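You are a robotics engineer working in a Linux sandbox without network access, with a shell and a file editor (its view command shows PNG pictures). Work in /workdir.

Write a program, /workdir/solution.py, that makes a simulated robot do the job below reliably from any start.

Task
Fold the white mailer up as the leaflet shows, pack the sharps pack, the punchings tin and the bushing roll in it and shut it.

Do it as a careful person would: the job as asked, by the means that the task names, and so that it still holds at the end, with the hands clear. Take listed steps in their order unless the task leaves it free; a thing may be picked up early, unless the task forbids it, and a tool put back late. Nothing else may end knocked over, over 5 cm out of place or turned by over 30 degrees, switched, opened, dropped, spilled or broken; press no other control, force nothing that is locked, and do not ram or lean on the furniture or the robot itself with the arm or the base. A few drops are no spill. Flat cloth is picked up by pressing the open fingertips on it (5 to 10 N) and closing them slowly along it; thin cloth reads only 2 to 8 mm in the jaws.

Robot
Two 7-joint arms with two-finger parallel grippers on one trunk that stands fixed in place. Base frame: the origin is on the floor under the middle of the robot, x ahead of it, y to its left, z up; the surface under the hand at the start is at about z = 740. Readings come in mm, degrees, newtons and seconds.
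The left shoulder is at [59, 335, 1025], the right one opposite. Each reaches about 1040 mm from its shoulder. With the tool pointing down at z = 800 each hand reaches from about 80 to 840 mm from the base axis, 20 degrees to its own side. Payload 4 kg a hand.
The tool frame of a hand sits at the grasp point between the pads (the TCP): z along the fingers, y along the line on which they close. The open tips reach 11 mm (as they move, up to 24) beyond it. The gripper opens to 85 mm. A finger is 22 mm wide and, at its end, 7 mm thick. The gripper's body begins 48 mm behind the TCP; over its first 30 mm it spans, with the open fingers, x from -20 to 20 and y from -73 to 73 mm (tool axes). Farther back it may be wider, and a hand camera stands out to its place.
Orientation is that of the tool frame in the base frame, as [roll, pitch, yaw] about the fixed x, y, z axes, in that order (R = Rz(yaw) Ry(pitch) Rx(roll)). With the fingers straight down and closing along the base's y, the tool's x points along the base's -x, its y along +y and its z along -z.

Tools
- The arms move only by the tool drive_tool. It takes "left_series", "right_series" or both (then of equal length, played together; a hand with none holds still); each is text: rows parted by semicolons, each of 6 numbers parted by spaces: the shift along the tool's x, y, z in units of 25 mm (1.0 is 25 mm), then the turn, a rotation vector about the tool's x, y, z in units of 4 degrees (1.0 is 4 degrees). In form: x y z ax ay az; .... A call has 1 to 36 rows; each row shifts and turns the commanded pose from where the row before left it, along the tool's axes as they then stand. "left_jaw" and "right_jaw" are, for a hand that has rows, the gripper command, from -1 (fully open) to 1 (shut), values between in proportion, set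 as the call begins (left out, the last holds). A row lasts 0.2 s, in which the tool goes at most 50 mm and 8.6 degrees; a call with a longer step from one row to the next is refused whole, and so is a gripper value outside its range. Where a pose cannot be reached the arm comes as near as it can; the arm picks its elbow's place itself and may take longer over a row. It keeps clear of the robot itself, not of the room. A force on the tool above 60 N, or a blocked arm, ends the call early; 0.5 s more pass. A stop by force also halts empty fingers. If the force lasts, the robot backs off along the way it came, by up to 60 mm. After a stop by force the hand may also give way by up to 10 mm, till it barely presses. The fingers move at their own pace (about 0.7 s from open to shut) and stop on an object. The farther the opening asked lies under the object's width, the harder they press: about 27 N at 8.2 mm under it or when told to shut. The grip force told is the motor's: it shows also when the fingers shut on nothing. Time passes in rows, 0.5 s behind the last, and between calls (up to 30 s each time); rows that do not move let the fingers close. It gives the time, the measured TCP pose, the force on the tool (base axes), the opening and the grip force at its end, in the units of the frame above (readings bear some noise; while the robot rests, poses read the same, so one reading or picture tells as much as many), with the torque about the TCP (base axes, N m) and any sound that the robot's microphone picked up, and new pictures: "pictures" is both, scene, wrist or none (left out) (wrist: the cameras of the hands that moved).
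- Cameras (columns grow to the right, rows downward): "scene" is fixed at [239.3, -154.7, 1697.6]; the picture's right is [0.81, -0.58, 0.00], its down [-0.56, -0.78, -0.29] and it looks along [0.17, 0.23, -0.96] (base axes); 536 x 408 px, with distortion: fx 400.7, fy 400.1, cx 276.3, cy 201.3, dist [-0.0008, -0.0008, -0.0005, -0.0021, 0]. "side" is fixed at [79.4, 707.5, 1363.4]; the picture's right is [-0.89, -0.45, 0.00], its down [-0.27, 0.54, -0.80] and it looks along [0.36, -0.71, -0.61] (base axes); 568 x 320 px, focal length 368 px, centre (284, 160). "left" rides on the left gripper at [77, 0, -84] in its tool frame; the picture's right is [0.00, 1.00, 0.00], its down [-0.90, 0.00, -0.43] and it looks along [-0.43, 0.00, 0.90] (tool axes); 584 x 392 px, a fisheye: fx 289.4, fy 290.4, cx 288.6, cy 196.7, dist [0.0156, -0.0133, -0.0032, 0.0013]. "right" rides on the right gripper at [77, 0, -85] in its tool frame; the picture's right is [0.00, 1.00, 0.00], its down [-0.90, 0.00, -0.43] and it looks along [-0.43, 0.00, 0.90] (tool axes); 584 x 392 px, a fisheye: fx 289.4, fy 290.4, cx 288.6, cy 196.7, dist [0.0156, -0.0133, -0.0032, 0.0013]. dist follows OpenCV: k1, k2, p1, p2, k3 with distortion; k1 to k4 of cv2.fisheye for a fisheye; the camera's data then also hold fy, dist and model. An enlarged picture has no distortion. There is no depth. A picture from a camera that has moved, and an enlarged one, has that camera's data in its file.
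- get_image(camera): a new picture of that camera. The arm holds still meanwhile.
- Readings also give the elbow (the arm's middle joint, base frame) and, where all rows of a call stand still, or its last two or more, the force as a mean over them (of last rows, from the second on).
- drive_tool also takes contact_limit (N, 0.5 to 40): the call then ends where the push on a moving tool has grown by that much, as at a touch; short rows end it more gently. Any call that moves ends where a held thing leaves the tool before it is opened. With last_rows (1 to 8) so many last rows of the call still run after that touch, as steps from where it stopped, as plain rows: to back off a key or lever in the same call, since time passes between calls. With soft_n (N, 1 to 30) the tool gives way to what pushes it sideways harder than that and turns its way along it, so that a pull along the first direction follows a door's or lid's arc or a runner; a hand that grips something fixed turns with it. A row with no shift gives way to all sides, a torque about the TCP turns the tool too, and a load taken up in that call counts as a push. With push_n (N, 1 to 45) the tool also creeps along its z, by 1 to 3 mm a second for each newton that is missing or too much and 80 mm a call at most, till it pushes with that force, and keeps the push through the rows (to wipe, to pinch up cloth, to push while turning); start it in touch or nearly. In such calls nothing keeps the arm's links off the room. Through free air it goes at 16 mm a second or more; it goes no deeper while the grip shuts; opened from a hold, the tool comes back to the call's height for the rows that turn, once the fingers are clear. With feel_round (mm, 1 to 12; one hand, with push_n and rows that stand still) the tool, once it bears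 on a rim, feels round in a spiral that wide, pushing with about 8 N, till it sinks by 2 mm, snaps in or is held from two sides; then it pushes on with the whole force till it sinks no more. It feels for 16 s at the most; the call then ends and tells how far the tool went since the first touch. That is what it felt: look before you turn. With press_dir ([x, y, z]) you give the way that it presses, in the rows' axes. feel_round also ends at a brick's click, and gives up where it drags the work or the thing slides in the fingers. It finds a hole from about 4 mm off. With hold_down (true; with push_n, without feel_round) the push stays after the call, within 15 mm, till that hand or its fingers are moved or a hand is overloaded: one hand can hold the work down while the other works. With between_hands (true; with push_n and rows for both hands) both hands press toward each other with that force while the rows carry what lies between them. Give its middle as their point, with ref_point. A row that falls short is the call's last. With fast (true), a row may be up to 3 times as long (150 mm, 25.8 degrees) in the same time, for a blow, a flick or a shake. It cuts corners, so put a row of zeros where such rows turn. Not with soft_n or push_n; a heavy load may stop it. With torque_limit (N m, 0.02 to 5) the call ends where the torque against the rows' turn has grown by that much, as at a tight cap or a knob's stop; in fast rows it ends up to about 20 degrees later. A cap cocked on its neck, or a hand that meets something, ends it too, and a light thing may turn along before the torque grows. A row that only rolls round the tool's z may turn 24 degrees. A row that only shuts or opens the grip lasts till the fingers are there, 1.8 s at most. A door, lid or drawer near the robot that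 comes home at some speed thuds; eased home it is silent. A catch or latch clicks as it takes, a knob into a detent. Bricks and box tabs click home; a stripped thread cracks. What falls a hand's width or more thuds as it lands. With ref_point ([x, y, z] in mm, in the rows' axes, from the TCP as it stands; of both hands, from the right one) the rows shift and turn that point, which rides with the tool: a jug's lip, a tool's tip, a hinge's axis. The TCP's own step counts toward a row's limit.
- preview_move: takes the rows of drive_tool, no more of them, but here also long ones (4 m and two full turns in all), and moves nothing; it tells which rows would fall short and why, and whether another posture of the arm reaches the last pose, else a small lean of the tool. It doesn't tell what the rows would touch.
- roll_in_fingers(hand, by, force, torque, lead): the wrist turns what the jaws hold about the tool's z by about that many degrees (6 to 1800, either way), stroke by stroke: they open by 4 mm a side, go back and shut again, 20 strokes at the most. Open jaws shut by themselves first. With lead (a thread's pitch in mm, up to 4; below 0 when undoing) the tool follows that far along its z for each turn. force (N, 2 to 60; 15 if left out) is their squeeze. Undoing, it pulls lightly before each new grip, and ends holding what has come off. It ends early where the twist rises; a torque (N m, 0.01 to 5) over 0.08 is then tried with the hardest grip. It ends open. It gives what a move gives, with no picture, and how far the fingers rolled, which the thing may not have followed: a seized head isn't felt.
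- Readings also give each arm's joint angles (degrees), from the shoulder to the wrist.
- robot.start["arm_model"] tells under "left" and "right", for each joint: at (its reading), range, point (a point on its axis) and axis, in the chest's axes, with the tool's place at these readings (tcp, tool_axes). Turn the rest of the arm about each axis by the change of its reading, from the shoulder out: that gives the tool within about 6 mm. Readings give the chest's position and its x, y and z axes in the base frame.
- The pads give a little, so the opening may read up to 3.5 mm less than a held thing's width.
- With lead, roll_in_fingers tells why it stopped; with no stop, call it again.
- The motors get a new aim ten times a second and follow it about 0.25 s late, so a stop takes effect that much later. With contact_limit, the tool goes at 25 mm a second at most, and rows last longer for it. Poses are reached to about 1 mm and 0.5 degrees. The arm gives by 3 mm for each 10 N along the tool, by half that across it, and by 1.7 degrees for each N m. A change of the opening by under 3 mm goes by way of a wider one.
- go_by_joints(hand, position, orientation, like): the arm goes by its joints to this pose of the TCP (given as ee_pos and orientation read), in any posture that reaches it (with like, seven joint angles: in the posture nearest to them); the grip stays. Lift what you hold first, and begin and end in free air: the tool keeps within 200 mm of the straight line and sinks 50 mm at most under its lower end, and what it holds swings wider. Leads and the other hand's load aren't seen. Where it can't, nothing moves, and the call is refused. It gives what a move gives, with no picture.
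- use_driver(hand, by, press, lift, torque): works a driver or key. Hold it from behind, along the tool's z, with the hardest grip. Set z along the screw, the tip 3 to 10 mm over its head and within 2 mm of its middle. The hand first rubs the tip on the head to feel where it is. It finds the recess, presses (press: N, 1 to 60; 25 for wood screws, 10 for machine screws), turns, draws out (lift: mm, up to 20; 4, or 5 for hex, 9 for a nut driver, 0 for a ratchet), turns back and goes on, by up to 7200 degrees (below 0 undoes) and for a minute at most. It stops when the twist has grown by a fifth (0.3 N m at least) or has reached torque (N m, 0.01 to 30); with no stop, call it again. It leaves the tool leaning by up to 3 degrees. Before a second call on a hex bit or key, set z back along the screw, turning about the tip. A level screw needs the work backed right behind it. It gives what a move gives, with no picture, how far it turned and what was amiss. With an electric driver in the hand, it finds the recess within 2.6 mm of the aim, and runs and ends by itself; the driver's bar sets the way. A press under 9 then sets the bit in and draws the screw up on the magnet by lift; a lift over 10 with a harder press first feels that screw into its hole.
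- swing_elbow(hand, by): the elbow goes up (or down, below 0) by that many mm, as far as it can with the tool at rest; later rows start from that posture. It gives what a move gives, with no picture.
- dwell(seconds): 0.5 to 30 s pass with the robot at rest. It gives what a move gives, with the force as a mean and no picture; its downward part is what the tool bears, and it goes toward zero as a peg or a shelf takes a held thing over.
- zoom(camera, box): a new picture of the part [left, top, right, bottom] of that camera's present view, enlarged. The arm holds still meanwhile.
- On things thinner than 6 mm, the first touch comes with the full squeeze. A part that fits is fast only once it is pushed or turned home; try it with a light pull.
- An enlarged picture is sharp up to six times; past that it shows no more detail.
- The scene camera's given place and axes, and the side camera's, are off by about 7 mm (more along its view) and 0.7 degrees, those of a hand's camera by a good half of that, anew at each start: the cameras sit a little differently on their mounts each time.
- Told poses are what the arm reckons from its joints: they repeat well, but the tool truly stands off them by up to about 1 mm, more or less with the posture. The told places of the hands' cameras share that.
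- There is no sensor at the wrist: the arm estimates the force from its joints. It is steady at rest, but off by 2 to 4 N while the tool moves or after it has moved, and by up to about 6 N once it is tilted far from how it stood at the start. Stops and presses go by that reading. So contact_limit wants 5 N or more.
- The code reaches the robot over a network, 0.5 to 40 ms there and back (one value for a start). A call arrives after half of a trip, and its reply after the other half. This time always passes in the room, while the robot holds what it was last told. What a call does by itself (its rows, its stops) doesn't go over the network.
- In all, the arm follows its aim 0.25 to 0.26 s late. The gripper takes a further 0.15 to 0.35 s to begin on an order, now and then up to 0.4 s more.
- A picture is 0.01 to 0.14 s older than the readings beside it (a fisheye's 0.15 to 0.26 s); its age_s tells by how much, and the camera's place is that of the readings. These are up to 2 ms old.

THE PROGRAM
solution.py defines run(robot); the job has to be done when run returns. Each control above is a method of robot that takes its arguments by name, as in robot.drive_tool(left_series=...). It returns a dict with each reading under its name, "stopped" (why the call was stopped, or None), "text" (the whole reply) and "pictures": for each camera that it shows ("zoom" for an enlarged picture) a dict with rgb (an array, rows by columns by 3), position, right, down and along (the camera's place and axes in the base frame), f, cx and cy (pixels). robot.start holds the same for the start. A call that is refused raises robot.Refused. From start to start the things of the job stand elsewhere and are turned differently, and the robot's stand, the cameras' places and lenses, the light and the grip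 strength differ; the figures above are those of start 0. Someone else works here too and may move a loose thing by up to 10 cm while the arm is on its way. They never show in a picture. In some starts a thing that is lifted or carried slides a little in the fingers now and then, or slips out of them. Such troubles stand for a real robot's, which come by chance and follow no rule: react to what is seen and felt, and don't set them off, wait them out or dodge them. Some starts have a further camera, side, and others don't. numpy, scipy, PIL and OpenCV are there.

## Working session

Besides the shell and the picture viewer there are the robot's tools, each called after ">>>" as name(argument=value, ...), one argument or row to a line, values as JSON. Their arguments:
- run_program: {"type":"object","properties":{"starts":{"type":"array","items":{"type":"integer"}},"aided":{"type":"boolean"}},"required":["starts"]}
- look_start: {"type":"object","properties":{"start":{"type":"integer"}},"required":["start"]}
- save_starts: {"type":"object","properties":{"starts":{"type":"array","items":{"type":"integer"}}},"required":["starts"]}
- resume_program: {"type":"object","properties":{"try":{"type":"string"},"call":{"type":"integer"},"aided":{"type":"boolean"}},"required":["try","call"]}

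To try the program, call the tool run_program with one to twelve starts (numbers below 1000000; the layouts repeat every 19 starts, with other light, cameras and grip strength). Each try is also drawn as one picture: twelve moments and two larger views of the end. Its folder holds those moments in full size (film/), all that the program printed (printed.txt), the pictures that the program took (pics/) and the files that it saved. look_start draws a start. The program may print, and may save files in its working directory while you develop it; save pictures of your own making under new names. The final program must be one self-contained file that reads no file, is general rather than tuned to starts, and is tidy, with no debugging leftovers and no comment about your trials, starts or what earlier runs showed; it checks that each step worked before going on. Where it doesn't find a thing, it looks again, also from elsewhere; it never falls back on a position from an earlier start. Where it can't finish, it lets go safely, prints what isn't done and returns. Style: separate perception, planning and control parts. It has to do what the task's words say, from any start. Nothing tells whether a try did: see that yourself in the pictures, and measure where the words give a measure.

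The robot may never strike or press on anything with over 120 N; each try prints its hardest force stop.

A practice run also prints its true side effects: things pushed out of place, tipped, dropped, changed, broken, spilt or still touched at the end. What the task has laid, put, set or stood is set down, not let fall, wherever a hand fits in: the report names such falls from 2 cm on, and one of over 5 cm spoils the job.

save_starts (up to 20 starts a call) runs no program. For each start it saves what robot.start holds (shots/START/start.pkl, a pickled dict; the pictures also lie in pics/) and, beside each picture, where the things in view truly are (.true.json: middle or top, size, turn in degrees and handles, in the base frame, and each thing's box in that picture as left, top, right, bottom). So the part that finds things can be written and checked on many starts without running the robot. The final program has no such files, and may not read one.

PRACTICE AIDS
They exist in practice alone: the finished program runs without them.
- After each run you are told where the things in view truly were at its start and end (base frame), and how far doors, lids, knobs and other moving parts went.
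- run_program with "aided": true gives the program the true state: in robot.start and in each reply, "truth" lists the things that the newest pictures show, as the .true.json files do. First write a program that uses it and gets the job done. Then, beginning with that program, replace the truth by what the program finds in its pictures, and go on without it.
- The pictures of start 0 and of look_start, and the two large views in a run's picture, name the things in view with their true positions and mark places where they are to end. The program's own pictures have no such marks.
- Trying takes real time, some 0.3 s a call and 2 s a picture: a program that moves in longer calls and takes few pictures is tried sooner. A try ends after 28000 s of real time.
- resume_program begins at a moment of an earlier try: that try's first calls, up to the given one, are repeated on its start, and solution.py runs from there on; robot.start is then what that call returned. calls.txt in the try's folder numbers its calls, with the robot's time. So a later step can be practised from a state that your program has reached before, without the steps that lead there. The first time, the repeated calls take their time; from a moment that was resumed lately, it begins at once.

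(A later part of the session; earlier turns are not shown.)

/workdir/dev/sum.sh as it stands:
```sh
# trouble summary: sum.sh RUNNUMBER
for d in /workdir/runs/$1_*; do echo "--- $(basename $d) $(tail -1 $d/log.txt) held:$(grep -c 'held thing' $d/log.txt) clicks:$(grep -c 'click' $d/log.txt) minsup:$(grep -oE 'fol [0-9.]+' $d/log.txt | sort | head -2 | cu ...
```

>>> run_program(
  starts=[13,18,9,1,0,4,2,5,15],
  aided=true,
)

```text
start 13: the program ran to its end; ended at 630 s after 410 calls; force stops 1, the hardest at 60 N; side effects: none; picture: runs/053_start13/film.png
truly, at the start (base frame, mm): white mailer middle [357.0, 107.0, 741.0], turned -68.0 degrees; sharps pack middle [684.0, -154.0, 748.0], turned 5.0 degrees; white mailer inside top [361.0, 109.0, 743.0], turned -68.0 degrees; punchings tin middle [594.0, 7.0, 749.0], turned 41.0 degrees; bushing roll middle [368.0, -157.0, 748.0], turned -112.0 degrees; white mailer lid middle [519.0, 172.0, 741.0], turned to -0.0 degrees (shut 90.0, open 0.0); white mailer left lid wing middle [482.0, 269.0, 741.0], turned to 0.0 degrees (shut 90.0, open 0.0); white mailer back wall middle [439.0, 140.0, 741.0], turned to -0.0 degrees (shut 90.0, open 0.0); white mailer tuck flap middle [596.0, 203.0, 741.0], turned to -0.0 degrees (shut 90.0, open 0.0); white mailer left back ear middle [395.0, 247.0, 741.0], turned to 0.0 degrees (shut 90.0, open 0.0); white mailer right lid wing middle [559.0, 77.0, 741.0], turned to 0.0 degrees (shut 90.0, open 0.0); care kit case middle [467.0, -345.0, 754.0], turned -90.0 degrees; white mailer right back ear middle [481.0, 32.0, 741.0], turned to 0.0 degrees (shut 90.0, open 0.0); white mailer left outer wall middle [312.0, 221.0, 741.0], turned to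 -0.0 degrees (shut 90.0, open 0.0); white mailer right inner wall middle [427.0, -66.0, 741.0], turned to 0.0 degrees (shut 90.0, open 0.0); white mailer left wall top middle [300.0, 251.0, 741.0], turned to 0.0 degrees (shut 90.0, open 0.0)
truly, at the end (base frame, mm): white mailer middle [404.0, 116.0, 741.0], turned -89.0 degrees; sharps pack middle [684.0, -154.0, 748.0], turned 5.0 degrees; white mailer inside top [408.0, 116.0, 743.0], turned -89.0 degrees; punchings tin middle [541.0, -125.0, 749.0], turned 34.0 degrees; bushing roll middle [368.0, -157.0, 748.0], turned -112.0 degrees; white mailer right wall top middle [405.0, 26.0, 799.0], turned to 92.8 degrees (shut 90.0, open 0.0); white mailer left wall top middle [403.0, 207.0, 799.0], turned to 92.3 degrees (shut 90.0, open 0.0); white mailer right outer wall middle [405.0, 23.0, 771.0], turned to 89.5 degrees (shut 90.0, open 0.0); white mailer right front ear middle [372.0, 26.0, 769.0], turned to 89.5 degrees (shut 90.0, open 0.0); white mailer left outer wall middle [403.0, 210.0, 771.0], turned to 89.5 degrees (shut 90.0, open 0.0); white mailer left front ear middle [370.0, 206.0, 769.0], turned to 89.5 degrees (shut 90.0, open 0.0); white mailer right inner wall middle [405.0, 30.0, 771.0], turned to 86.5 degrees (shut 90.0, open 0.0); white mailer left inner wall middle [403.0, 203.0, 771.0], turned to 87.0 degrees (shut 90.0, open 0.0); white mailer right lid wing middle [498.0, 15.0, 850.0], turned to 12.8 degrees (shut 90.0, open 0.0); white mailer right back ear middle [440.0, 27.0, 771.0], turned to 89.5 degrees (shut 90.0, open 0.0); white mailer left lid wing middle [499.0, 221.0, 847.0], turned to 0.2 degrees (shut 90.0, open 0.0)
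truly, parts that move: white mailer lid turns from 90 (shut) to 0 (open) degrees: -0 at the start, -58.6 to -0 on the way, -31.2 at the end; white mailer left lid wing turns from 90 (shut) to 0 (open) degrees: 0 at the start, 0 to 0.4 on the way, 0.2 at the end; white mailer back wall turns from 90 (shut) to 0 (open) degrees: -0 at the start, -0 to 151.8 on the way, 85.9 at the end; white mailer tuck flap turns from 90 (shut) to 0 (open) degrees: -0 at the start, -0 to 0.3 on the way, 0.3 at the end; white mailer left back ear turns from 90 (shut) to 0 (open) degrees: 0 at the start, -24.1 to 156.1 on the way, 89.5 at the end; white mailer right lid wing turns from 90 (shut) to 0 (open) degrees: 0 at the start, -0.4 to 77.7 on the way, 12.8 at the end; white mailer right back ear turns from 90 (shut) to 0 (open) degrees: 0 at the start, -48.1 to 156 on the way, 89.5 at the end; white mailer left outer wall turns from 90 (shut) to 0 (open) degrees: -0 at the start, -0 to 90.5 on the way, 89.5 at the end
Not done: roll and lock the right side

start 18: the program ran to its end; ended at 794 s after 531 calls; force stops 0; side effects: none; picture: runs/053_start18/film.png
truly, at the start (base frame, mm): white mailer middle [344.0, 129.0, 741.0], turned -82.0 degrees; sharps pack middle [633.0, -184.0, 748.0], turned -159.0 degrees; white mailer inside top [348.0, 129.0, 743.0], turned -82.0 degrees; punchings tin middle [358.0, -193.0, 749.0], turned 99.0 degrees; bushing roll middle [458.0, -164.0, 748.0], turned -117.0 degrees; care kit case middle [417.0, -345.0, 754.0], turned -90.0 degrees; white mailer back wall middle [431.0, 140.0, 741.0], turned to -0.0 degrees (shut 90.0, open 0.0); white mailer lid middle [517.0, 152.0, 741.0], turned to -0.0 degrees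 (shut 90.0, open 0.0); white mailer left back ear middle [414.0, 255.0, 741.0], turned to 0.0 degrees (shut 90.0, open 0.0); white mailer right inner wall middle [369.0, -56.0, 741.0], turned to 0.0 degrees (shut 90.0, open 0.0); white mailer right back ear middle [445.0, 25.0, 741.0], turned to 0.0 degrees (shut 90.0, open 0.0); white mailer left lid wing middle [504.0, 254.0, 741.0], turned to 0.0 degrees (shut 90.0, open 0.0); white mailer right lid wing middle [532.0, 50.0, 741.0], turned to 0.0 degrees (shut 90.0, open 0.0); white mailer left outer wall middle [328.0, 250.0, 741.0], turned to -0.0 degrees (shut 90.0, open 0.0); white mailer right outer wall middle [360.0, 7.0, 741.0], turned to -0.0 degrees (shut 90.0, open 0.0); white mailer tuck flap middle [599.0, 163.0, 741.0], turned to -0.0 degrees (shut 90.0, open 0.0)
truly, at the end (base frame, mm): white mailer middle [381.0, 115.0, 741.0], turned -89.0 degrees; sharps pack middle [411.0, 115.0, 751.0], turned -89.0 degrees; white mailer inside top [385.0, 115.0, 743.0], turned -89.0 degrees; punchings tin middle [366.0, 163.0, 752.0], turned 156.0 degrees; bushing roll middle [364.0, 90.0, 751.0], turned -105.0 degrees; white mailer right wall top middle [382.0, 25.0, 799.0], turned to 92.5 degrees (shut 90.0, open 0.0); white mailer left wall top middle [380.0, 205.0, 799.0], turned to 91.7 degrees (shut 90.0, open 0.0); white mailer right front ear middle [348.0, 24.0, 770.0], turned to 89.5 degrees (shut 90.0, open 0.0); white mailer right outer wall middle [382.0, 21.0, 771.0], turned to 89.5 degrees (shut 90.0, open 0.0); white mailer left outer wall middle [380.0, 208.0, 771.0], turned to 89.5 degrees (shut 90.0, open 0.0); white mailer left front ear middle [345.0, 204.0, 770.0], turned to 89.5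 degrees (shut 90.0, open 0.0); white mailer right inner wall middle [382.0, 28.0, 771.0], turned to 86.8 degrees (shut 90.0, open 0.0); white mailer right lid wing middle [385.0, 35.0, 777.0], turned to 95.5 degrees (shut 90.0, open 0.0); white mailer left inner wall middle [380.0, 201.0, 771.0], turned to 87.5 degrees (shut 90.0, open 0.0); white mailer left lid wing middle [383.0, 195.0, 777.0], turned to 93.9 degrees (shut 90.0, open 0.0); white mailer right back ear middle [416.0, 25.0, 770.0], turned to 89.5 degrees (shut 90.0, open 0.0)
truly, parts that move: white mailer back wall turns from 90 (shut) to 0 (open) degrees: -0 at the start, -0 to 150.3 on the way, 87.4 at the end; white mailer lid turns from 90 (shut) to 0 (open) degrees: -0 at the start, -56.6 to 94 on the way, 93.9 at the end; white mailer left back ear turns from 90 (shut) to 0 (open) degrees: 0 at the start, -20.4 to 156.5 on the way, 89.5 at the end; white mailer right inner wall turns from 90 (shut) to 0 (open) degrees: 0 at the start, 0 to 110.5 on the way, 86.8 at the end; white mailer right back ear turns from 90 (shut) to 0 (open) degrees: 0 at the start, -42.2 to 155.3 on the way, 89.5 at the end; white mailer left lid wing turns from 90 (shut) to 0 (open) degrees: 0 at the start, 0 to 161.4 on the way, 93.9 at the end; white mailer right lid wing turns from 90 (shut) to 0 (open) degrees: 0 at the start, 0 to 163.7 on the way, 95.5 at the end; white mailer left outer wall turns from 90 (shut) to 0 (open) degrees: -0 at the start, -0 to 90.5 on the way, 89.5 at the end

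start 9: the program ran to its end; ended at 864 s after 565 calls; force stops 0; side effects: none; picture: runs/053_start9/film.png
truly, at the start (base frame, mm): white mailer middle [474.0, 165.0, 741.0], turned 17.0 degrees; sharps pack middle [455.0, -66.0, 748.0], turned 65.0 degrees; white mailer inside top [473.0, 169.0, 743.0], turned 17.0 degrees; punchings tin middle [327.0, -44.0, 749.0], turned -98.0 degrees; bushing roll middle [355.0, -129.0, 748.0], turned 38.0 degrees; care kit case middle [467.0, -295.0, 754.0], turned -90.0 degrees; white mailer back wall middle [448.0, 249.0, 741.0], turned to -0.0 degrees (shut 90.0, open 0.0); white mailer lid middle [423.0, 332.0, 741.0], turned to -0.0 degrees (shut 90.0, open 0.0); white mailer front wall middle [500.0, 81.0, 741.0], turned to 0.0 degrees (shut 90.0, open 0.0); white mailer right back ear middle [560.0, 282.0, 741.0], turned to 0.0 degrees (shut 90.0, open 0.0); white mailer right lid wing middle [521.0, 363.0, 741.0], turned to 0.0 degrees (shut 90.0, open 0.0); white mailer left front ear middle [389.0, 48.0, 741.0], turned to -0.0 degrees (shut 90.0, open 0.0); white mailer left lid wing middle [324.0, 302.0, 741.0], turned to 0.0 degrees (shut 90.0, open 0.0); white mailer left back ear middle [338.0, 214.0, 741.0], turned to 0.0 degrees (shut 90.0, open 0.0); white mailer tuck flap middle [398.0, 411.0, 741.0], turned to -0.0 degrees (shut 90.0, open 0.0); white mailer right outer wall middle [591.0, 201.0, 741.0], turned to -0.0 degrees (shut 90.0, open 0.0)
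truly, at the end (base frame, mm): white mailer middle [411.0, 172.0, 741.0], turned -88.0 degrees; sharps pack middle [443.0, 173.0, 751.0], turned 92.0 degrees; white mailer inside top [415.0, 172.0, 743.0], turned -88.0 degrees; punchings tin middle [393.0, 218.0, 752.0], turned -109.0 degrees; bushing roll middle [395.0, 148.0, 751.0], turned 39.0 degrees; white mailer right wall top middle [414.0, 82.0, 799.0], turned to 92.4 degrees (shut 90.0, open 0.0); white mailer left wall top middle [409.0, 262.0, 800.0], turned to 85.1 degrees (shut 90.0, open 0.0); white mailer right front ear middle [380.0, 81.0, 770.0], turned to 89.5 degrees (shut 90.0, open 0.0); white mailer right outer wall middle [414.0, 79.0, 771.0], turned to 89.5 degrees (shut 90.0, open 0.0); white mailer left outer wall middle [408.0, 266.0, 771.0], turned to 89.5 degrees (shut 90.0, open 0.0); white mailer left front ear middle [375.0, 261.0, 770.0], turned to 89.5 degrees (shut 90.0, open 0.0); white mailer right inner wall middle [414.0, 86.0, 771.0], turned to 86.9 degrees (shut 90.0, open 0.0); white mailer left inner wall middle [409.0, 258.0, 772.0], turned to 94.2 degrees (shut 90.0, open 0.0); white mailer right lid wing middle [415.0, 92.0, 776.0], turned to 93.9 degrees (shut 90.0, open 0.0); white mailer left lid wing middle [410.0, 253.0, 776.0], turned to 93.5 degrees (shut 90.0, open 0.0); white mailer left back ear middle [442.0, 263.0, 769.0], turned to 89.5 degrees (shut 90.0, open 0.0)
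truly, parts that move: white mailer back wall turns from 90 (shut) to 0 (open) degrees: -0 at the start, -0 to 149.3 on the way, 89.6 at the end; white mailer lid turns from 90 (shut) to 0 (open) degrees: -0 at the start, -55.1 to 92.4 on the way, 92.3 at the end; white mailer front wall turns from 90 (shut) to 0 (open) degrees: 0 at the start, 0 to 150.1 on the way, 88.5 at the end; white mailer right back ear turns from 90 (shut) to 0 (open) degrees: 0 at the start, -38.3 to 156.8 on the way, 89.5 at the end; white mailer right lid wing turns from 90 (shut) to 0 (open) degrees: 0 at the start, 0 to 161.1 on the way, 93.9 at the end; white mailer left front ear turns from 90 (shut) to 0 (open) degrees: -0 at the start, -41.2 to 155.2 on the way, 89.5 at the end; white mailer left lid wing turns from 90 (shut) to 0 (open) degrees: 0 at the start, 0 to 160.6 on the way, 93.5 at the end; white mailer left back ear turns from 90 (shut) to 0 (open) degrees: 0 at the start, -17.4 to 154.9 on the way, 89.5 at the end

start 1: the program ran to its end; ended at 869 s after 595 calls; force stops 0; side effects: none; picture: runs/053_start1/film.png
truly, at the start (base frame, mm): white mailer middle [436.0, 151.0, 741.0], turned -84.0 degrees; sharps pack middle [722.0, -103.0, 748.0], turned 150.0 degrees; white mailer inside top [440.0, 151.0, 743.0], turned -84.0 degrees; punchings tin middle [446.0, -136.0, 749.0], turned -146.0 degrees; bushing roll middle [598.0, -12.0, 748.0], turned -139.0 degrees; white mailer left back ear middle [509.0, 275.0, 741.0], turned to 0.0 degrees (shut 90.0, open 0.0); white mailer back wall middle [523.0, 160.0, 741.0], turned to -0.0 degrees (shut 90.0, open 0.0); white mailer left outer wall middle [422.0, 273.0, 741.0], turned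 to -0.0 degrees (shut 90.0, open 0.0); white mailer left lid wing middle [599.0, 272.0, 741.0], turned to 0.0 degrees (shut 90.0, open 0.0); white mailer left wall top middle [419.0, 305.0, 741.0], turned to 0.0 degrees (shut 90.0, open 0.0); white mailer lid middle [609.0, 170.0, 741.0], turned to -0.0 degrees (shut 90.0, open 0.0); white mailer left inner wall middle [416.0, 336.0, 741.0], turned to 0.0 degrees (shut 90.0, open 0.0); care kit case middle [517.0, -295.0, 754.0], turned -90.0 degrees; white mailer left front ear middle [337.0, 257.0, 741.0], turned to -0.0 degrees (shut 90.0, open 0.0); white mailer front wall middle [348.0, 141.0, 741.0], turned to 0.0 degrees (shut 90.0, open 0.0); white mailer right back ear middle [534.0, 45.0, 741.0], turned to 0.0 degrees (shut 90.0, open 0.0)
truly, at the end (base frame, mm): white mailer middle [428.0, 174.0, 741.0], turned -90.0 degrees; white mailer inside top [432.0, 174.0, 743.0], turned -90.0 degrees; punchings tin middle [412.0, 221.0, 752.0], turned -109.0 degrees; bushing roll middle [411.0, 150.0, 751.0], turned -138.0 degrees; white mailer right wall top middle [428.0, 84.0, 799.0], turned to 91.4 degrees (shut 90.0, open 0.0); white mailer left wall top middle [428.0, 264.0, 800.0], turned to 85.4 degrees (shut 90.0, open 0.0); white mailer right outer wall middle [428.0, 81.0, 771.0], turned to 89.5 degrees (shut 90.0, open 0.0); white mailer right front ear middle [394.0, 84.0, 770.0], turned to 89.5 degrees (shut 90.0, open 0.0); white mailer left outer wall middle [428.0, 268.0, 771.0], turned to 89.5 degrees (shut 90.0, open 0.0); white mailer left front ear middle [395.0, 264.0, 770.0], turned to 89.5 degrees (shut 90.0, open 0.0); white mailer right inner wall middle [428.0, 88.0, 771.0], turned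 to 87.9 degrees (shut 90.0, open 0.0); white mailer right lid wing middle [431.0, 93.0, 777.0], turned to 92.9 degrees (shut 90.0, open 0.0); white mailer left inner wall middle [428.0, 261.0, 772.0], turned to 93.8 degrees (shut 90.0, open 0.0); white mailer left lid wing middle [432.0, 254.0, 777.0], turned to 96.1 degrees (shut 90.0, open 0.0); white mailer right back ear middle [462.0, 84.0, 770.0], turned to 89.5 degrees (shut 90.0, open 0.0); white mailer left back ear middle [463.0, 264.0, 770.0], turned to 89.5 degrees (shut 90.0, open 0.0)
truly, parts that move: white mailer left back ear turns from 90 (shut) to 0 (open) degrees: 0 at the start, -12.5 to 157.2 on the way, 89.5 at the end; white mailer back wall turns from 90 (shut) to 0 (open) degrees: -0 at the start, -0 to 146.9 on the way, 87.3 at the end; white mailer left outer wall turns from 90 (shut) to 0 (open) degrees: -0 at the start, -0 to 90.6 on the way, 89.5 at the end; white mailer left lid wing turns from 90 (shut) to 0 (open) degrees: 0 at the start, 0 to 164.8 on the way, 96.1 at the end; white mailer left wall top turns from 90 (shut) to 0 (open) degrees: 0 at the start, -1.1 to 98.4 on the way, 85.4 at the end; white mailer lid turns from 90 (shut) to 0 (open) degrees: -0 at the start, -53.2 to 93.8 on the way, 93.8 at the end; white mailer left inner wall turns from 90 (shut) to 0 (open) degrees: 0 at the start, 0 to 110.4 on the way, 93.8 at the end; white mailer left front ear turns from 90 (shut) to 0 (open) degrees: -0 at the start, -40.6 to 161.6 on the way, 89.5 at the end

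start 0: the program ran to its end; ended at 564 s after 370 calls; force stops 0; side effects: none; picture: runs/053_start0/film.png
truly, at the start (base frame, mm): white mailer middle [350.0, 154.0, 741.0], turned -103.0 degrees; sharps pack middle [571.0, -112.0, 748.0], turned -138.0 degrees; white mailer inside top [354.0, 153.0, 743.0], turned -103.0 degrees; punchings tin middle [428.0, -92.0, 749.0], turned -154.0 degrees; bushing roll middle [351.0, -126.0, 748.0], turned -115.0 degrees; white mailer left lid wing middle [544.0, 215.0, 741.0], turned to 0.0 degrees (shut 90.0, open 0.0); white mailer left back ear middle [460.0, 248.0, 741.0], turned to 0.0 degrees (shut 90.0, open 0.0); care kit case middle [467.0, -295.0, 754.0], turned -90.0 degrees; white mailer lid middle [520.0, 115.0, 741.0], turned to -0.0 degrees (shut 90.0, open 0.0); white mailer back wall middle [436.0, 134.0, 741.0], turned to -0.0 degrees (shut 90.0, open 0.0); white mailer left outer wall middle [377.0, 273.0, 741.0], turned to -0.0 degrees (shut 90.0, open 0.0); white mailer tuck flap middle [601.0, 97.0, 741.0], turned to -0.0 degrees (shut 90.0, open 0.0); white mailer left wall top middle [384.0, 305.0, 741.0], turned to 0.0 degrees (shut 90.0, open 0.0); white mailer left inner wall middle [391.0, 336.0, 741.0], turned to 0.0 degrees (shut 90.0, open 0.0); white mailer right lid wing middle [498.0, 14.0, 741.0], turned to 0.0 degrees (shut 90.0, open 0.0); white mailer right back ear middle [409.0, 21.0, 741.0], turned to 0.0 degrees (shut 90.0, open 0.0)
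truly, at the end (base frame, mm): white mailer middle [401.0, 175.0, 741.0], turned -89.0 degrees; sharps pack middle [571.0, -112.0, 748.0], turned -138.0 degrees; white mailer inside top [405.0, 175.0, 743.0], turned -89.0 degrees; punchings tin middle [428.0, -92.0, 749.0], turned -154.0 degrees; bushing roll middle [351.0, -126.0, 748.0], turned -115.0 degrees; white mailer left wall top middle [400.0, 304.0, 791.0], turned to 40.0 degrees (shut 90.0, open 0.0); white mailer left inner wall middle [400.0, 276.0, 802.0], turned to 71.7 degrees (shut 90.0, open 0.0); white mailer right inner wall middle [403.0, -12.0, 742.0], turned to -0.0 degrees (shut 90.0, open 0.0); white mailer right wall top middle [403.0, 20.0, 742.0], turned to -0.1 degrees (shut 90.0, open 0.0); white mailer left outer wall middle [400.0, 286.0, 765.0], turned to 52.3 degrees (shut 90.0, open 0.0); white mailer right front ear middle [367.0, 85.0, 771.0], turned to 90.9 degrees (shut 90.0, open 0.0); white mailer left front ear middle [365.0, 265.0, 771.0], turned to 89.6 degrees (shut 90.0, open 0.0); white mailer right outer wall middle [403.0, 52.0, 742.0], turned to 0.1 degrees (shut 90.0, open 0.0); white mailer left back ear middle [439.0, 265.0, 774.0], turned to 90.3 degrees (shut 90.0, open 0.0); white mailer right back ear middle [441.0, 86.0, 774.0], turned to 90.9 degrees (shut 90.0, open 0.0); white mailer right lid wing middle [502.0, 73.0, 849.0], turned to 13.7 degrees (shut 90.0, open 0.0)
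truly, parts that move: white mailer left lid wing turns from 90 (shut) to 0 (open) degrees: 0 at the start, 0 to 0.3 on the way, 0.2 at the end; white mailer left back ear turns from 90 (shut) to 0 (open) degrees: 0 at the start, -6.7 to 155.6 on the way, 90.3 at the end; white mailer lid turns from 90 (shut) to 0 (open) degrees: -0 at the start, -48.7 to -0 on the way, -25.3 at the end; white mailer back wall turns from 90 (shut) to 0 (open) degrees: -0 at the start, -0 to 143.3 on the way, 79.6 at the end; white mailer left outer wall turns from 90 (shut) to 0 (open) degrees: -0 at the start, -0 to 90.9 on the way, 52.3 at the end; white mailer tuck flap turns from 90 (shut) to 0 (open) degrees: -0 at the start, -0 to 0.3 on the way, 0.3 at the end; white mailer left wall top turns from 90 (shut) to 0 (open) degrees: 0 at the start, -0.5 to 76.6 on the way, 40 at the end; white mailer left inner wall turns from 90 (shut) to 0 (open) degrees: 0 at the start, 0 to 121.9 on the way, 71.7 at the end
Not done: roll and lock the left side

start 4: the program ran to its end; ended at 830 s after 560 calls; force stops 0; side effects: none; picture: runs/053_start4/film.png
truly, at the start (base frame, mm): white mailer middle [319.0, 162.0, 741.0], turned -64.0 degrees; sharps pack middle [500.0, -91.0, 748.0], turned -3.0 degrees; white mailer inside top [323.0, 164.0, 743.0], turned -64.0 degrees; punchings tin middle [576.0, 47.0, 749.0], turned -41.0 degrees; bushing roll middle [611.0, -81.0, 748.0], turned -70.0 degrees; small cleaner bottle middle [487.0, -450.0, 786.0], turned -90.0 degrees; care kit case middle [417.0, -245.0, 754.0], turned -90.0 degrees; polish bottle middle [497.0, -540.0, 791.0], turned -90.0 degrees; white mailer lid middle [476.0, 239.0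, 741.0], turned to -0.0 degrees (shut 90.0, open 0.0); white mailer left lid wing middle [431.0, 333.0, 741.0], turned to 0.0 degrees (shut 90.0, open 0.0); humidity gauge middle [347.0, -450.0, 755.0], turned -90.0 degrees; white mailer tuck flap middle [550.0, 276.0, 741.0], turned to -0.0 degrees (shut 90.0, open 0.0); white mailer back wall middle [398.0, 201.0, 741.0], turned to -0.0 degrees (shut 90.0, open 0.0); oil bottle middle [392.0, -535.0, 780.0], turned -90.0 degrees; white mailer left back ear middle [346.0, 305.0, 741.0], turned to 0.0 degrees (shut 90.0, open 0.0); white mailer right lid wing middle [523.0, 147.0, 741.0], turned to 0.0 degrees (shut 90.0, open 0.0)
truly, at the end (base frame, mm): white mailer middle [374.0, 153.0, 741.0], turned -88.0 degrees; sharps pack middle [406.0, 153.0, 751.0], turned 92.0 degrees; white mailer inside top [378.0, 153.0, 743.0], turned -88.0 degrees; punchings tin middle [357.0, 199.0, 752.0], turned -59.0 degrees; bushing roll middle [358.0, 129.0, 751.0], turned -47.0 degrees; white mailer right wall top middle [377.0, 63.0, 800.0], turned to 89.3 degrees (shut 90.0, open 0.0); white mailer left wall top middle [371.0, 244.0, 800.0], turned to 86.8 degrees (shut 90.0, open 0.0); white mailer right front ear middle [344.0, 62.0, 770.0], turned to 89.5 degrees (shut 90.0, open 0.0); white mailer right outer wall middle [377.0, 60.0, 771.0], turned to 89.5 degrees (shut 90.0, open 0.0); white mailer left outer wall middle [371.0, 247.0, 771.0], turned to 89.5 degrees (shut 90.0, open 0.0); white mailer left front ear middle [338.0, 242.0, 770.0], turned to 89.5 degrees (shut 90.0, open 0.0); white mailer right inner wall middle [377.0, 67.0, 771.0], turned to 90.0 degrees (shut 90.0, open 0.0); white mailer left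 inner wall middle [371.0, 240.0, 771.0], turned to 92.5 degrees (shut 90.0, open 0.0); white mailer right lid wing middle [379.0, 72.0, 777.0], turned to 92.7 degrees (shut 90.0, open 0.0); white mailer left lid wing middle [374.0, 234.0, 777.0], turned to 93.3 degrees (shut 90.0, open 0.0); white mailer left back ear middle [405.0, 245.0, 770.0], turned to 89.5 degrees (shut 90.0, open 0.0)
truly, parts that move: white mailer lid turns from 90 (shut) to 0 (open) degrees: -0 at the start, -52.7 to 92.4 on the way, 92.4 at the end; white mailer left lid wing turns from 90 (shut) to 0 (open) degrees: 0 at the start, 0 to 160.5 on the way, 93.3 at the end; white mailer tuck flap turns from 90 (shut) to 0 (open) degrees: -0 at the start, -0 to 104.2 on the way, 86.9 at the end; white mailer back wall turns from 90 (shut) to 0 (open) degrees: -0 at the start, -0 to 146.8 on the way, 88.9 at the end; white mailer left back ear turns from 90 (shut) to 0 (open) degrees: 0 at the start, -12.5 to 154.1 on the way, 89.5 at the end; white mailer right lid wing turns from 90 (shut) to 0 (open) degrees: 0 at the start, -0.1 to 159.4 on the way, 92.7 at the end; white mailer left outer wall turns from 90 (shut) to 0 (open) degrees: -0 at the start, -0 to 90.5 on the way, 89.5 at the end; white mailer right inner wall turns from 90 (shut) to 0 (open) degrees: 0 at the start, 0 to 109.8 on the way, 90 at the end

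start 2: the program ran to its end; ended at 839 s after 564 calls; force stops 0; side effects: none; picture: runs/053_start2/film.png
truly, at the start (base frame, mm): white mailer middle [439.0, 148.0, 741.0], turned -57.0 degrees; sharps pack middle [375.0, -113.0, 748.0], turned -76.0 degrees; white mailer inside top [442.0, 150.0, 743.0], turned -57.0 degrees; punchings tin middle [589.0, -165.0, 749.0], turned -10.0 degrees; bushing roll middle [505.0, -149.0, 748.0], turned -35.0 degrees; care kit case middle [467.0, -345.0, 754.0], turned -90.0 degrees; white mailer front wall middle [365.0, 101.0, 741.0], turned to 0.0 degrees (shut 90.0, open 0.0); white mailer back wall middle [513.0, 196.0, 741.0], turned to -0.0 degrees (shut 90.0, open 0.0); white mailer right outer wall middle [505.0, 45.0, 741.0], turned to -0.0 degrees (shut 90.0, open 0.0); white mailer left outer wall middle [372.0, 251.0, 741.0], turned to -0.0 degrees (shut 90.0, open 0.0); white mailer right front ear middle [429.0, 4.0, 741.0], turned to -0.0 degrees (shut 90.0, open 0.0); white mailer left front ear middle [303.0, 199.0, 741.0], turned to -0.0 degrees (shut 90.0, open 0.0); white mailer right back ear middle [575.0, 98.0, 741.0], turned to 0.0 degrees (shut 90.0, open 0.0); white mailer left back ear middle [449.0, 293.0, 741.0], turned to 0.0 degrees (shut 90.0, open 0.0); white mailer right inner wall middle [540.0, -9.0, 741.0], turned to 0.0 degrees (shut 90.0, open 0.0); white mailer right wall top middle [523.0, 18.0, 741.0], turned to 0.0 degrees (shut 90.0, open 0.0)
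truly, at the end (base frame, mm): white mailer middle [409.0, 151.0, 741.0], turned -89.0 degrees; sharps pack middle [441.0, 147.0, 751.0], turned -89.0 degrees; white mailer inside top [413.0, 151.0, 743.0], turned -89.0 degrees; bushing roll middle [393.0, 128.0, 751.0], turned -23.0 degrees; white mailer right wall top middle [411.0, 60.0, 799.0], turned to 91.1 degrees (shut 90.0, open 0.0); white mailer left wall top middle [407.0, 241.0, 799.0], turned to 91.0 degrees (shut 90.0, open 0.0); white mailer right front ear middle [377.0, 60.0, 771.0], turned to 89.5 degrees (shut 90.0, open 0.0); white mailer right outer wall middle [411.0, 57.0, 771.0], turned to 89.5 degrees (shut 90.0, open 0.0); white mailer left outer wall middle [407.0, 244.0, 771.0], turned to 89.5 degrees (shut 90.0, open 0.0); white mailer left front ear middle [372.0, 240.0, 771.0], turned to 89.5 degrees (shut 90.0, open 0.0); white mailer right inner wall middle [411.0, 64.0, 771.0], turned to 88.2 degrees (shut 90.0, open 0.0); white mailer right lid wing middle [410.0, 71.0, 777.0], turned to 95.3 degrees (shut 90.0, open 0.0); white mailer left inner wall middle [407.0, 237.0, 771.0], turned to 88.3 degrees (shut 90.0, open 0.0); white mailer left lid wing middle [406.0, 231.0, 777.0], turned to 94.3 degrees (shut 90.0, open 0.0); white mailer left back ear middle [439.0, 241.0, 769.0], turned to 89.5 degrees (shut 90.0, open 0.0); white mailer right back ear middle [443.0, 61.0, 769.0], turned to 89.5 degrees (shut 90.0, open 0.0)
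truly, parts that move: white mailer front wall turns from 90 (shut) to 0 (open) degrees: 0 at the start, 0 to 150.2 on the way, 86.8 at the end; white mailer back wall turns from 90 (shut) to 0 (open) degrees: -0 at the start, -0 to 151.9 on the way, 91.2 at the end; white mailer right outer wall turns from 90 (shut) to 0 (open) degrees: -0 at the start, -0 to 90.5 on the way, 89.5 at the end; white mailer left outer wall turns from 90 (shut) to 0 (open) degrees: -0 at the start, -0 to 90.5 on the way, 89.5 at the end; white mailer right front ear turns from 90 (shut) to 0 (open) degrees: -0 at the start, -41.7 to 158 on the way, 89.5 at the end; white mailer left front ear turns from 90 (shut) to 0 (open) degrees: -0 at the start, -41.7 to 155.1 on the way, 89.5 at the end; white mailer right back ear turns from 90 (shut) to 0 (open) degrees: 0 at the start, -48.3 to 155.7 on the way, 89.5 at the end; white mailer left back ear turns from 90 (shut) to 0 (open) degrees: 0 at the start, -24 to 157.1 on the way, 89.5 at the end

start 5: the program ran to its end; ended at 844 s after 562 calls; force stops 0; side effects: none; picture: runs/053_start5/film.png
truly, at the start (base frame, mm): white mailer middle [504.0, 156.0, 741.0], turned -55.0 degrees; sharps pack middle [691.0, -172.0, 748.0], turned -70.0 degrees; white mailer inside top [508.0, 159.0, 743.0], turned -55.0 degrees; punchings tin middle [474.0, -176.0, 749.0], turned -30.0 degrees; bushing roll middle [379.0, -196.0, 748.0], turned 123.0 degrees; care kit case middle [517.0, -345.0, 754.0], turned -90.0 degrees; white mailer back wall middle [577.0, 207.0, 741.0], turned to -0.0 degrees (shut 90.0, open 0.0); white mailer front wall middle [432.0, 106.0, 741.0], turned to 0.0 degrees (shut 90.0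, open 0.0); white mailer left outer wall middle [434.0, 257.0, 741.0], turned to -0.0 degrees (shut 90.0, open 0.0); white mailer left back ear middle [509.0, 301.0, 741.0], turned to 0.0 degrees (shut 90.0, open 0.0); white mailer right outer wall middle [574.0, 56.0, 741.0], turned to -0.0 degrees (shut 90.0, open 0.0); white mailer right back ear middle [642.0, 111.0, 741.0], turned to 0.0 degrees (shut 90.0, open 0.0); white mailer left wall top middle [416.0, 284.0, 741.0], turned to 0.0 degrees (shut 90.0, open 0.0); white mailer left front ear middle [367.0, 202.0, 741.0], turned to -0.0 degrees (shut 90.0, open 0.0); white mailer lid middle [648.0, 256.0, 741.0], turned to -0.0 degrees (shut 90.0, open 0.0); white mailer right front ear middle [499.0, 12.0, 741.0], turned to -0.0 degrees (shut 90.0, open 0.0)
truly, at the end (base frame, mm): white mailer middle [425.0, 103.0, 741.0], turned -89.0 degrees; sharps pack middle [456.0, 102.0, 751.0], turned -88.0 degrees; white mailer inside top [429.0, 103.0, 743.0], turned -89.0 degrees; punchings tin middle [406.0, 150.0, 752.0], turned -14.0 degrees; bushing roll middle [408.0, 78.0, 751.0], turned -172.0 degrees; white mailer right wall top middle [426.0, 12.0, 800.0], turned to 86.6 degrees (shut 90.0, open 0.0); white mailer left wall top middle [424.0, 193.0, 800.0], turned to 83.3 degrees (shut 90.0, open 0.0); white mailer right front ear middle [393.0, 12.0, 770.0], turned to 89.5 degrees (shut 90.0, open 0.0); white mailer right outer wall middle [426.0, 9.0, 771.0], turned to 89.5 degrees (shut 90.0, open 0.0); white mailer left outer wall middle [424.0, 196.0, 771.0], turned to 89.5 degrees (shut 90.0, open 0.0); white mailer left front ear middle [391.0, 192.0, 770.0], turned to 89.5 degrees (shut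 90.0, open 0.0); white mailer right inner wall middle [426.0, 16.0, 771.0], turned to 92.7 degrees (shut 90.0, open 0.0); white mailer left inner wall middle [424.0, 189.0, 772.0], turned to 95.9 degrees (shut 90.0, open 0.0); white mailer right lid wing middle [428.0, 22.0, 776.0], turned to 93.2 degrees (shut 90.0, open 0.0); white mailer left lid wing middle [427.0, 183.0, 776.0], turned to 94.1 degrees (shut 90.0, open 0.0); white mailer right back ear middle [459.0, 13.0, 770.0], turned to 89.5 degrees (shut 90.0, open 0.0)
truly, parts that move: white mailer back wall turns from 90 (shut) to 0 (open) degrees: -0 at the start, -0 to 146.7 on the way, 88.9 at the end; white mailer front wall turns from 90 (shut) to 0 (open) degrees: 0 at the start, 0 to 152 on the way, 89.3 at the end; white mailer left outer wall turns from 90 (shut) to 0 (open) degrees: -0 at the start, -0 to 90.6 on the way, 89.5 at the end; white mailer left back ear turns from 90 (shut) to 0 (open) degrees: 0 at the start, -12.3 to 160.7 on the way, 89.5 at the end; white mailer right outer wall turns from 90 (shut) to 0 (open) degrees: -0 at the start, -0 to 90.5 on the way, 89.5 at the end; white mailer right back ear turns from 90 (shut) to 0 (open) degrees: 0 at the start, -27.9 to 155.5 on the way, 89.5 at the end; white mailer left wall top turns from 90 (shut) to 0 (open) degrees: 0 at the start, -1.6 to 98.6 on the way, 83.3 at the end; white mailer left front ear turns from 90 (shut) to 0 (open) degrees: -0 at the start, -48.5 to 160.5 on the way, 89.5 at the end

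start 15: the program ran to its end; ended at 852 s after 558 calls; force stops 0; side effects: none; picture: runs/053_start15/film.png
truly, at the start (base frame, mm): white mailer middle [485.0, 4.0, 741.0], turned -27.0 degrees; sharps pack middle [689.0, -244.0, 748.0], turned -179.0 degrees; white mailer inside top [487.0, 7.0, 743.0], turned -27.0 degrees; punchings tin middle [387.0, -170.0, 749.0], turned 72.0 degrees; bushing roll middle [341.0, -241.0, 748.0], turned 88.0 degrees; care kit case middle [467.0, -395.0, 754.0], turned -90.0 degrees; small cleaner bottle middle [537.0, -600.0, 786.0], turned -90.0 degrees; humidity gauge middle [397.0, -600.0, 755.0], turned -90.0 degrees; white mailer back wall middle [525.0, 82.0, 741.0], turned to -0.0 degrees (shut 90.0, open 0.0); white mailer right front ear middle [548.0, -127.0, 741.0], turned to -0.0 degrees (shut 90.0, open 0.0); white mailer right back ear middle [628.0, 27.0, 741.0], turned to 0.0 degrees (shut 90.0, open 0.0); white mailer lid middle [565.0, 159.0, 741.0], turned to -0.0 degrees (shut 90.0, open 0.0); white mailer right outer wall middle [593.0, -53.0, 741.0], turned to -0.0 degrees (shut 90.0, open 0.0); white mailer right lid wing middle [657.0, 112.0, 741.0], turned to 0.0 degrees (shut 90.0, open 0.0); white mailer left back ear middle [421.0, 134.0, 741.0], turned to 0.0 degrees (shut 90.0, open 0.0); white mailer right wall top middle [622.0, -67.0, 741.0], turned to 0.0 degrees (shut 90.0, open 0.0)
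truly, at the end (base frame, mm): white mailer middle [409.0, 104.0, 741.0], turned -88.0 degrees; sharps pack middle [439.0, 106.0, 751.0], turned -88.0 degrees; white mailer inside top [413.0, 104.0, 743.0], turned -88.0 degrees; punchings tin middle [391.0, 151.0, 752.0], turned 83.0 degrees; bushing roll middle [393.0, 81.0, 751.0], turned 136.0 degrees; white mailer right wall top middle [411.0, 14.0, 799.0], turned to 92.5 degrees (shut 90.0, open 0.0); white mailer left wall top middle [407.0, 194.0, 800.0], turned to 89.1 degrees (shut 90.0, open 0.0); white mailer right front ear middle [377.0, 13.0, 770.0], turned to 89.5 degrees (shut 90.0, open 0.0); white mailer right outer wall middle [412.0, 11.0, 771.0], turned to 89.5 degrees (shut 90.0, open 0.0); white mailer left outer wall middle [407.0, 198.0, 771.0], turned to 89.5 degrees (shut 90.0, open 0.0); white mailer left front ear middle [373.0, 193.0, 770.0], turned to 89.5 degrees (shut 90.0, open 0.0); white mailer right inner wall middle [411.0, 18.0, 771.0], turned to 86.8 degrees (shut 90.0, open 0.0); white mailer right lid wing middle [413.0, 24.0, 776.0], turned to 94.7 degrees (shut 90.0, open 0.0); white mailer left inner wall middle [407.0, 191.0, 771.0], turned to 90.2 degrees (shut 90.0, open 0.0); white mailer left lid wing middle [409.0, 185.0, 776.0], turned to 92.7 degrees (shut 90.0, open 0.0); white mailer right back ear middle [445.0, 15.0, 770.0], turned to 89.5 degrees (shut 90.0, open 0.0)
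truly, parts that move: white mailer back wall turns from 90 (shut) to 0 (open) degrees: -0 at the start, -0 to 146.9 on the way, 88.9 at the end; white mailer right front ear turns from 90 (shut) to 0 (open) degrees: -0 at the start, -34.2 to 159.1 on the way, 89.5 at the end; white mailer right back ear turns from 90 (shut) to 0 (open) degrees: 0 at the start, -27.9 to 156.8 on the way, 89.5 at the end; white mailer lid turns from 90 (shut) to 0 (open) degrees: -0 at the start, -50.6 to 93.3 on the way, 93.3 at the end; white mailer right outer wall turns from 90 (shut) to 0 (open) degrees: -0 at the start, -0 to 90.5 on the way, 89.5 at the end; white mailer right lid wing turns from 90 (shut) to 0 (open) degrees: 0 at the start, 0 to 162.6 on the way, 94.7 at the end; white mailer left back ear turns from 90 (shut) to 0 (open) degrees: 0 at the start, -12.3 to 155.1 on the way, 89.5 at the end; white mailer right wall top turns from 90 (shut) to 0 (open) degrees: 0 at the start, -1.3 to 98.3 on the way, 92.5 at the end
```

```bash
cd /workdir; sh dev/sum.sh 053; cat dev/lg.sh dev/mv.sh
```

```text
--- 053_start0    -> False n 370 t564 cpu5 held:10 clicks:0 minsup:0.50 0.53 
PRINT Could not roll and lock the left side: it sprang open
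PRINT Could not roll and lock the left side: it sprang open
PRINT Could not roll and lock the left side: it sprang open
PRINT Could not roll and lock the left side: it sprang open
--- 053_start1    -> True n 595 t869 cpu2 held:9 clicks:2 minsup:0.58 0.60 
PRINT Could not fold up the front wall: its edge slipped off the finger
 387 find_near sharps pack None score 0.77 e [718.0, -29.0, 748.0] 0
 393 !! right hand out of reach, approached as far as the arm can: row 2 (row 2: joint 4 at its end (1 is at the shoulder); short by 8.0 mm and 1.0 degrees)
PRINT Could not pack the sharps pack: an arm could not go on (approached as far as the arm can: row 2 (row 2: joint 4 at its end (1 is at the shoulder); short by 8.0 mm a
 469 find_on_desk punchings tin None score 0.04 e [446.0, -136.0, 749.0] 0
--- 053_start13    -> False n 410 t630 cpu4 held:8 clicks:5 minsup:0.45 0.68 
 285 !! stopped in row 3 (left hand): the force on the tool passed its limit at 60 N (the readings are from after the stop)
PRINT Could not roll and lock the right side: an arm could not go on (stopped in row 3 (left hand): the force on the tool passed its limit at 60 N (the readings are from 
--- 053_start15    -> True n 558 t852 cpu2 held:12 clicks:2 minsup:0.52 0.54 
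 430 find_on_desk punchings tin None score 0.04 e [387.0, -170.0, 749.0] 0
--- 053_start18    -> True n 531 t794 cpu2 held:9 clicks:2 minsup:0.46 0.47 
 470 find_on_desk bushing roll None score 0.00 e [458.0, -164.0, 748.0] 0
--- 053_start2    -> True n 564 t839 cpu2 held:8 clicks:2 minsup:0.60 0.66 
 362 find_on_desk sharps pack None score 0.17 e [371.0, -150.0, 748.0] 0
 433 find_on_desk punchings tin None score 0.29 e [589.0, -165.0, 749.0] 0
 504 find_on_desk bushing roll None score 0.00 e [505.0, -149.0, 748.0] 0
--- 053_start4    -> True n 560 t830 cpu2 held:8 clicks:2 minsup:0.59 0.60 
 125 !! left hand out of reach, approached as far as the arm can: row 7 (row 7: joint 4 at its end (1 is at the shoulder); short by 12.0 mm and 0.0 degrees)
PRINT Could not fold in the right back ear: an arm could not go on (approached as far as the arm can: row 7 (row 7: joint 4 at its end (1 is at the shoulder); short by 12
 128 !! left hand out of reach, approached as far as the arm can: row 7 (row 7: joint 4 at its end (1 is at the shoulder); short by 12.0 mm and 0.0 degrees)
PRINT While the left hand withdrew: an arm could not go on (approached as far as the arm can: row 7 (row 7: joint 4 at its end (1 is at the shoulder); short by 12.0 mm an
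 435 find_on_desk punchings tin None score 0.29 e [268.0, -76.0, 749.0] 0
--- 053_start5    -> True n 562 t844 cpu2 held:11 clicks:2 minsup:0.45 0.52 
PRINT Could not fold up the front wall: its edge slipped off the finger
 437 find_on_desk punchings tin None score 0.05 e [474.0, -176.0, 749.0] 0
--- 053_start9    -> True n 565 t864 cpu2 held:7 clicks:2 minsup:0.49 0.51 
 373 find_on_desk sharps pack None score 0.16 e [507.0, -100.0, 748.0] 0
# compact log: lg.sh RUN [fromstep]
sed -n "/^== ${2:-0} /,\$p" /workdir/runs/$1/log.txt | grep -v -- '-> True' | sed -E 's/ +/ /g; s/^ ([0-9]+) (fol|loc|set) ([^ ]+) \[[^]]*\]/\1 \3/; s/stopped in row ([0-9]+) \((.)[a-z]+ hand\): the held thing left the tool/held \2\1/; s/array//; s/\[ /[/g' | cut -c1-170
# mv.sh RUN from to hand(l|r)
awk -v a=$2 -v b=$3 '$1>=a && $1<=b && $3!="dwell"' /workdir/runs/$1/moves.txt | sed -E 's/ +/ /g; s/\[ /[/g' | if [ $4 = l ]; then sed -E 's/ [0-9]+ drive//; s/ r.? ?\[.*//'; else sed -E 's/ [0-9]+ drive l.* w[0-9.]+ r/ r/'; fi
```

```bash
cd /workdir && sh dev/lg.sh 053_start0 2; echo; sh dev/lg.sh 053_start13 8
```

```text
== 2 fold up the front wall
43 0.97/380 e [0.5 -0.2 0. ]
51 0.98/138 e [-1.2 0.1 -0.1]
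57 0.73/205 e [0.6 0.5 0.1] F=24(27)
65 0.87/272 e [1.2 -0.3 -0. ] F=87(87) LFe=-15(-12) RFe=-12(-12)
== 3 fold up the back wall
71 0.94/383 e [1.1 -0.2 0. ]
81 0.90/109 e [1.9 -0.7 0.1]
88 0.79/214 e [1.6 -0.9 0.1] RFe=-16 Rw=37(37)
94 0.76/388 e [-1.2 0. 0. ]
111 0.91/343 e [1.2 -0.2 -0.1] B=80(79) lid=-27(-27) LBe=-8(-7) RFe=-12(-12) RBe=-9 Rw=12
== 4 fold in the right back ear
117 0.67/143 e [1.6 -0.3 -0.9]
125 0.90/106 e [2.4 -0.3 -0.6] lid=-23(-27)
135 0.77/132 e [1.8 0.8 -0.4] RBe=92(91)
== 5 fold in the right front ear
137 0.88/130 e [1.8 0.8 -0.4] lid=-27(-26)
147 0.80/153 e [2.1 1.1 -0.5] RFe=91(91)
== 6 fold in the left front ear
153 0.63/143 e [1.5 0.5 0. ]
160 0.81/99 e [0.5 -0.2 -0. ] lid=-23(-26)
170 0.75/119 e [0.2 -0.6 0.3] LFe=90(90)
== 7 fold in the left back ear
172 0.83/114 e [-0.1 -0.7 0.2]
182 0.79/157 e [0.3 -1.2 0.2] lid=-27(-26) LBe=91(91)
== 8 roll and lock the left side
185 0.94/149 e [-1.8 1.1 -0.2]
191 0.86/149 e [-1.7 1.7 -0.2] Lo=17(19)
 200 !! held l1
 205 !! held l1
 208 !! held l1
 210 !! held l1
228 0.71/136 e [1.4 -3. 0.2] Lo=50 Lt=57(43) Li=49(63)
PRINT Could not roll and lock the left side: it sprang open
236 0.53/164 e [2.1 -2.3 0.7] Lt=57(43) Li=49(63)
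273 0.69/134 e [1. -2.4 0.5] Lt=57(39) Li=49(69)
PRINT Could not roll and lock the left side: it sprang open
281 0.53/164 e [2.4 -2.2 0.9] Lt=57(39) Li=49(69)
 294 !! held l2
 298 !! held l1
 301 !! held l1
318 0.73/137 e [0. -3. 0.2] Lt=57(43) Li=49(71)
PRINT Could not roll and lock the left side: it sprang open
326 0.50/156 e [1.5 -2.5 0.9] Lt=57(43) Li=49(71)
 338 !! held l2
 346 !! held l1
 348 !! held l1
366 0.76/137 e [-0.1 0. -0.4] Lt=57(40) Li=49(72)
PRINT Could not roll and lock the left side: it sprang open
 -> False n 370 t564 cpu5

== 8 roll and lock the left side
198 0.97/208 e [-0.1 2.1 -0.2]
204 0.92/226 e [-0.7 2.2 -0.3] Lo=17(18)
 212 !! held l2
 216 !! held l1
 219 !! held l1
 222 !! held l1
 227 !! heard: click, click
243 0.71/146 e [0.6 -0.2 -0.1] Lo=90(90) Lt=88(92) Li=91(87)
== 9 roll and lock the right side
249 0.91/260 e [-0.6 0.5 -0.2] Lt=88(92) Li=91(87)
257 0.92/202 e [-1.1 -0.4 -0.4] Lt=88(92) Li=91(87)
263 0.92/216 e [-0.9 0. -0.4] Lt=88(92) Li=91(87) Ro=17(17)
 271 !! held r2
 274 !! held r2
 277 !! held r2
 279 !! held r1
 285 !! stopped in row 3 (left hand): the force on the tool passed its limit at 60 N (the readings are from after the stop)
PRINT Could not roll and lock the right side: an arm could not go on (stopped in row 3 (left hand): the force on the tool passed its limit at 60 N (the readings are from 
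 293 !! heard: click, click
311 0.45/126 e [-0.2 -2.1 -0.1] RBe=87 Lt=88(92) Li=91(87) Rt=0(81) Ri=0(99)
346 0.74/156 e [0.7 0.8 -0.2] Lt=88(92) Li=91(87) Ro=90(90) Rt=88(89) Ri=91(90)
PRINT Could not roll and lock the right side: its tabs did not click home
354 0.72/214 e [0.4 0.7 -0.4] Lt=88(92) Li=91(87)
376 0.74/154 e [0.1 0.9 -0.3] Lt=88(92) Rt=88(92) Ri=91(87)
PRINT Could not roll and lock the right side: its tabs did not click home
384 0.76/225 e [-0.3 0.5 -0.3] Lt=88(92) Rt=88(92) Ri=91(87)
406 0.74/154 e [0.1 1.2 -0.2] Lt=88(92) Rt=88(93) Ri=91(86)
PRINT Could not roll and lock the right side: its tabs did not click home
 -> False n 410 t630 cpu4
```

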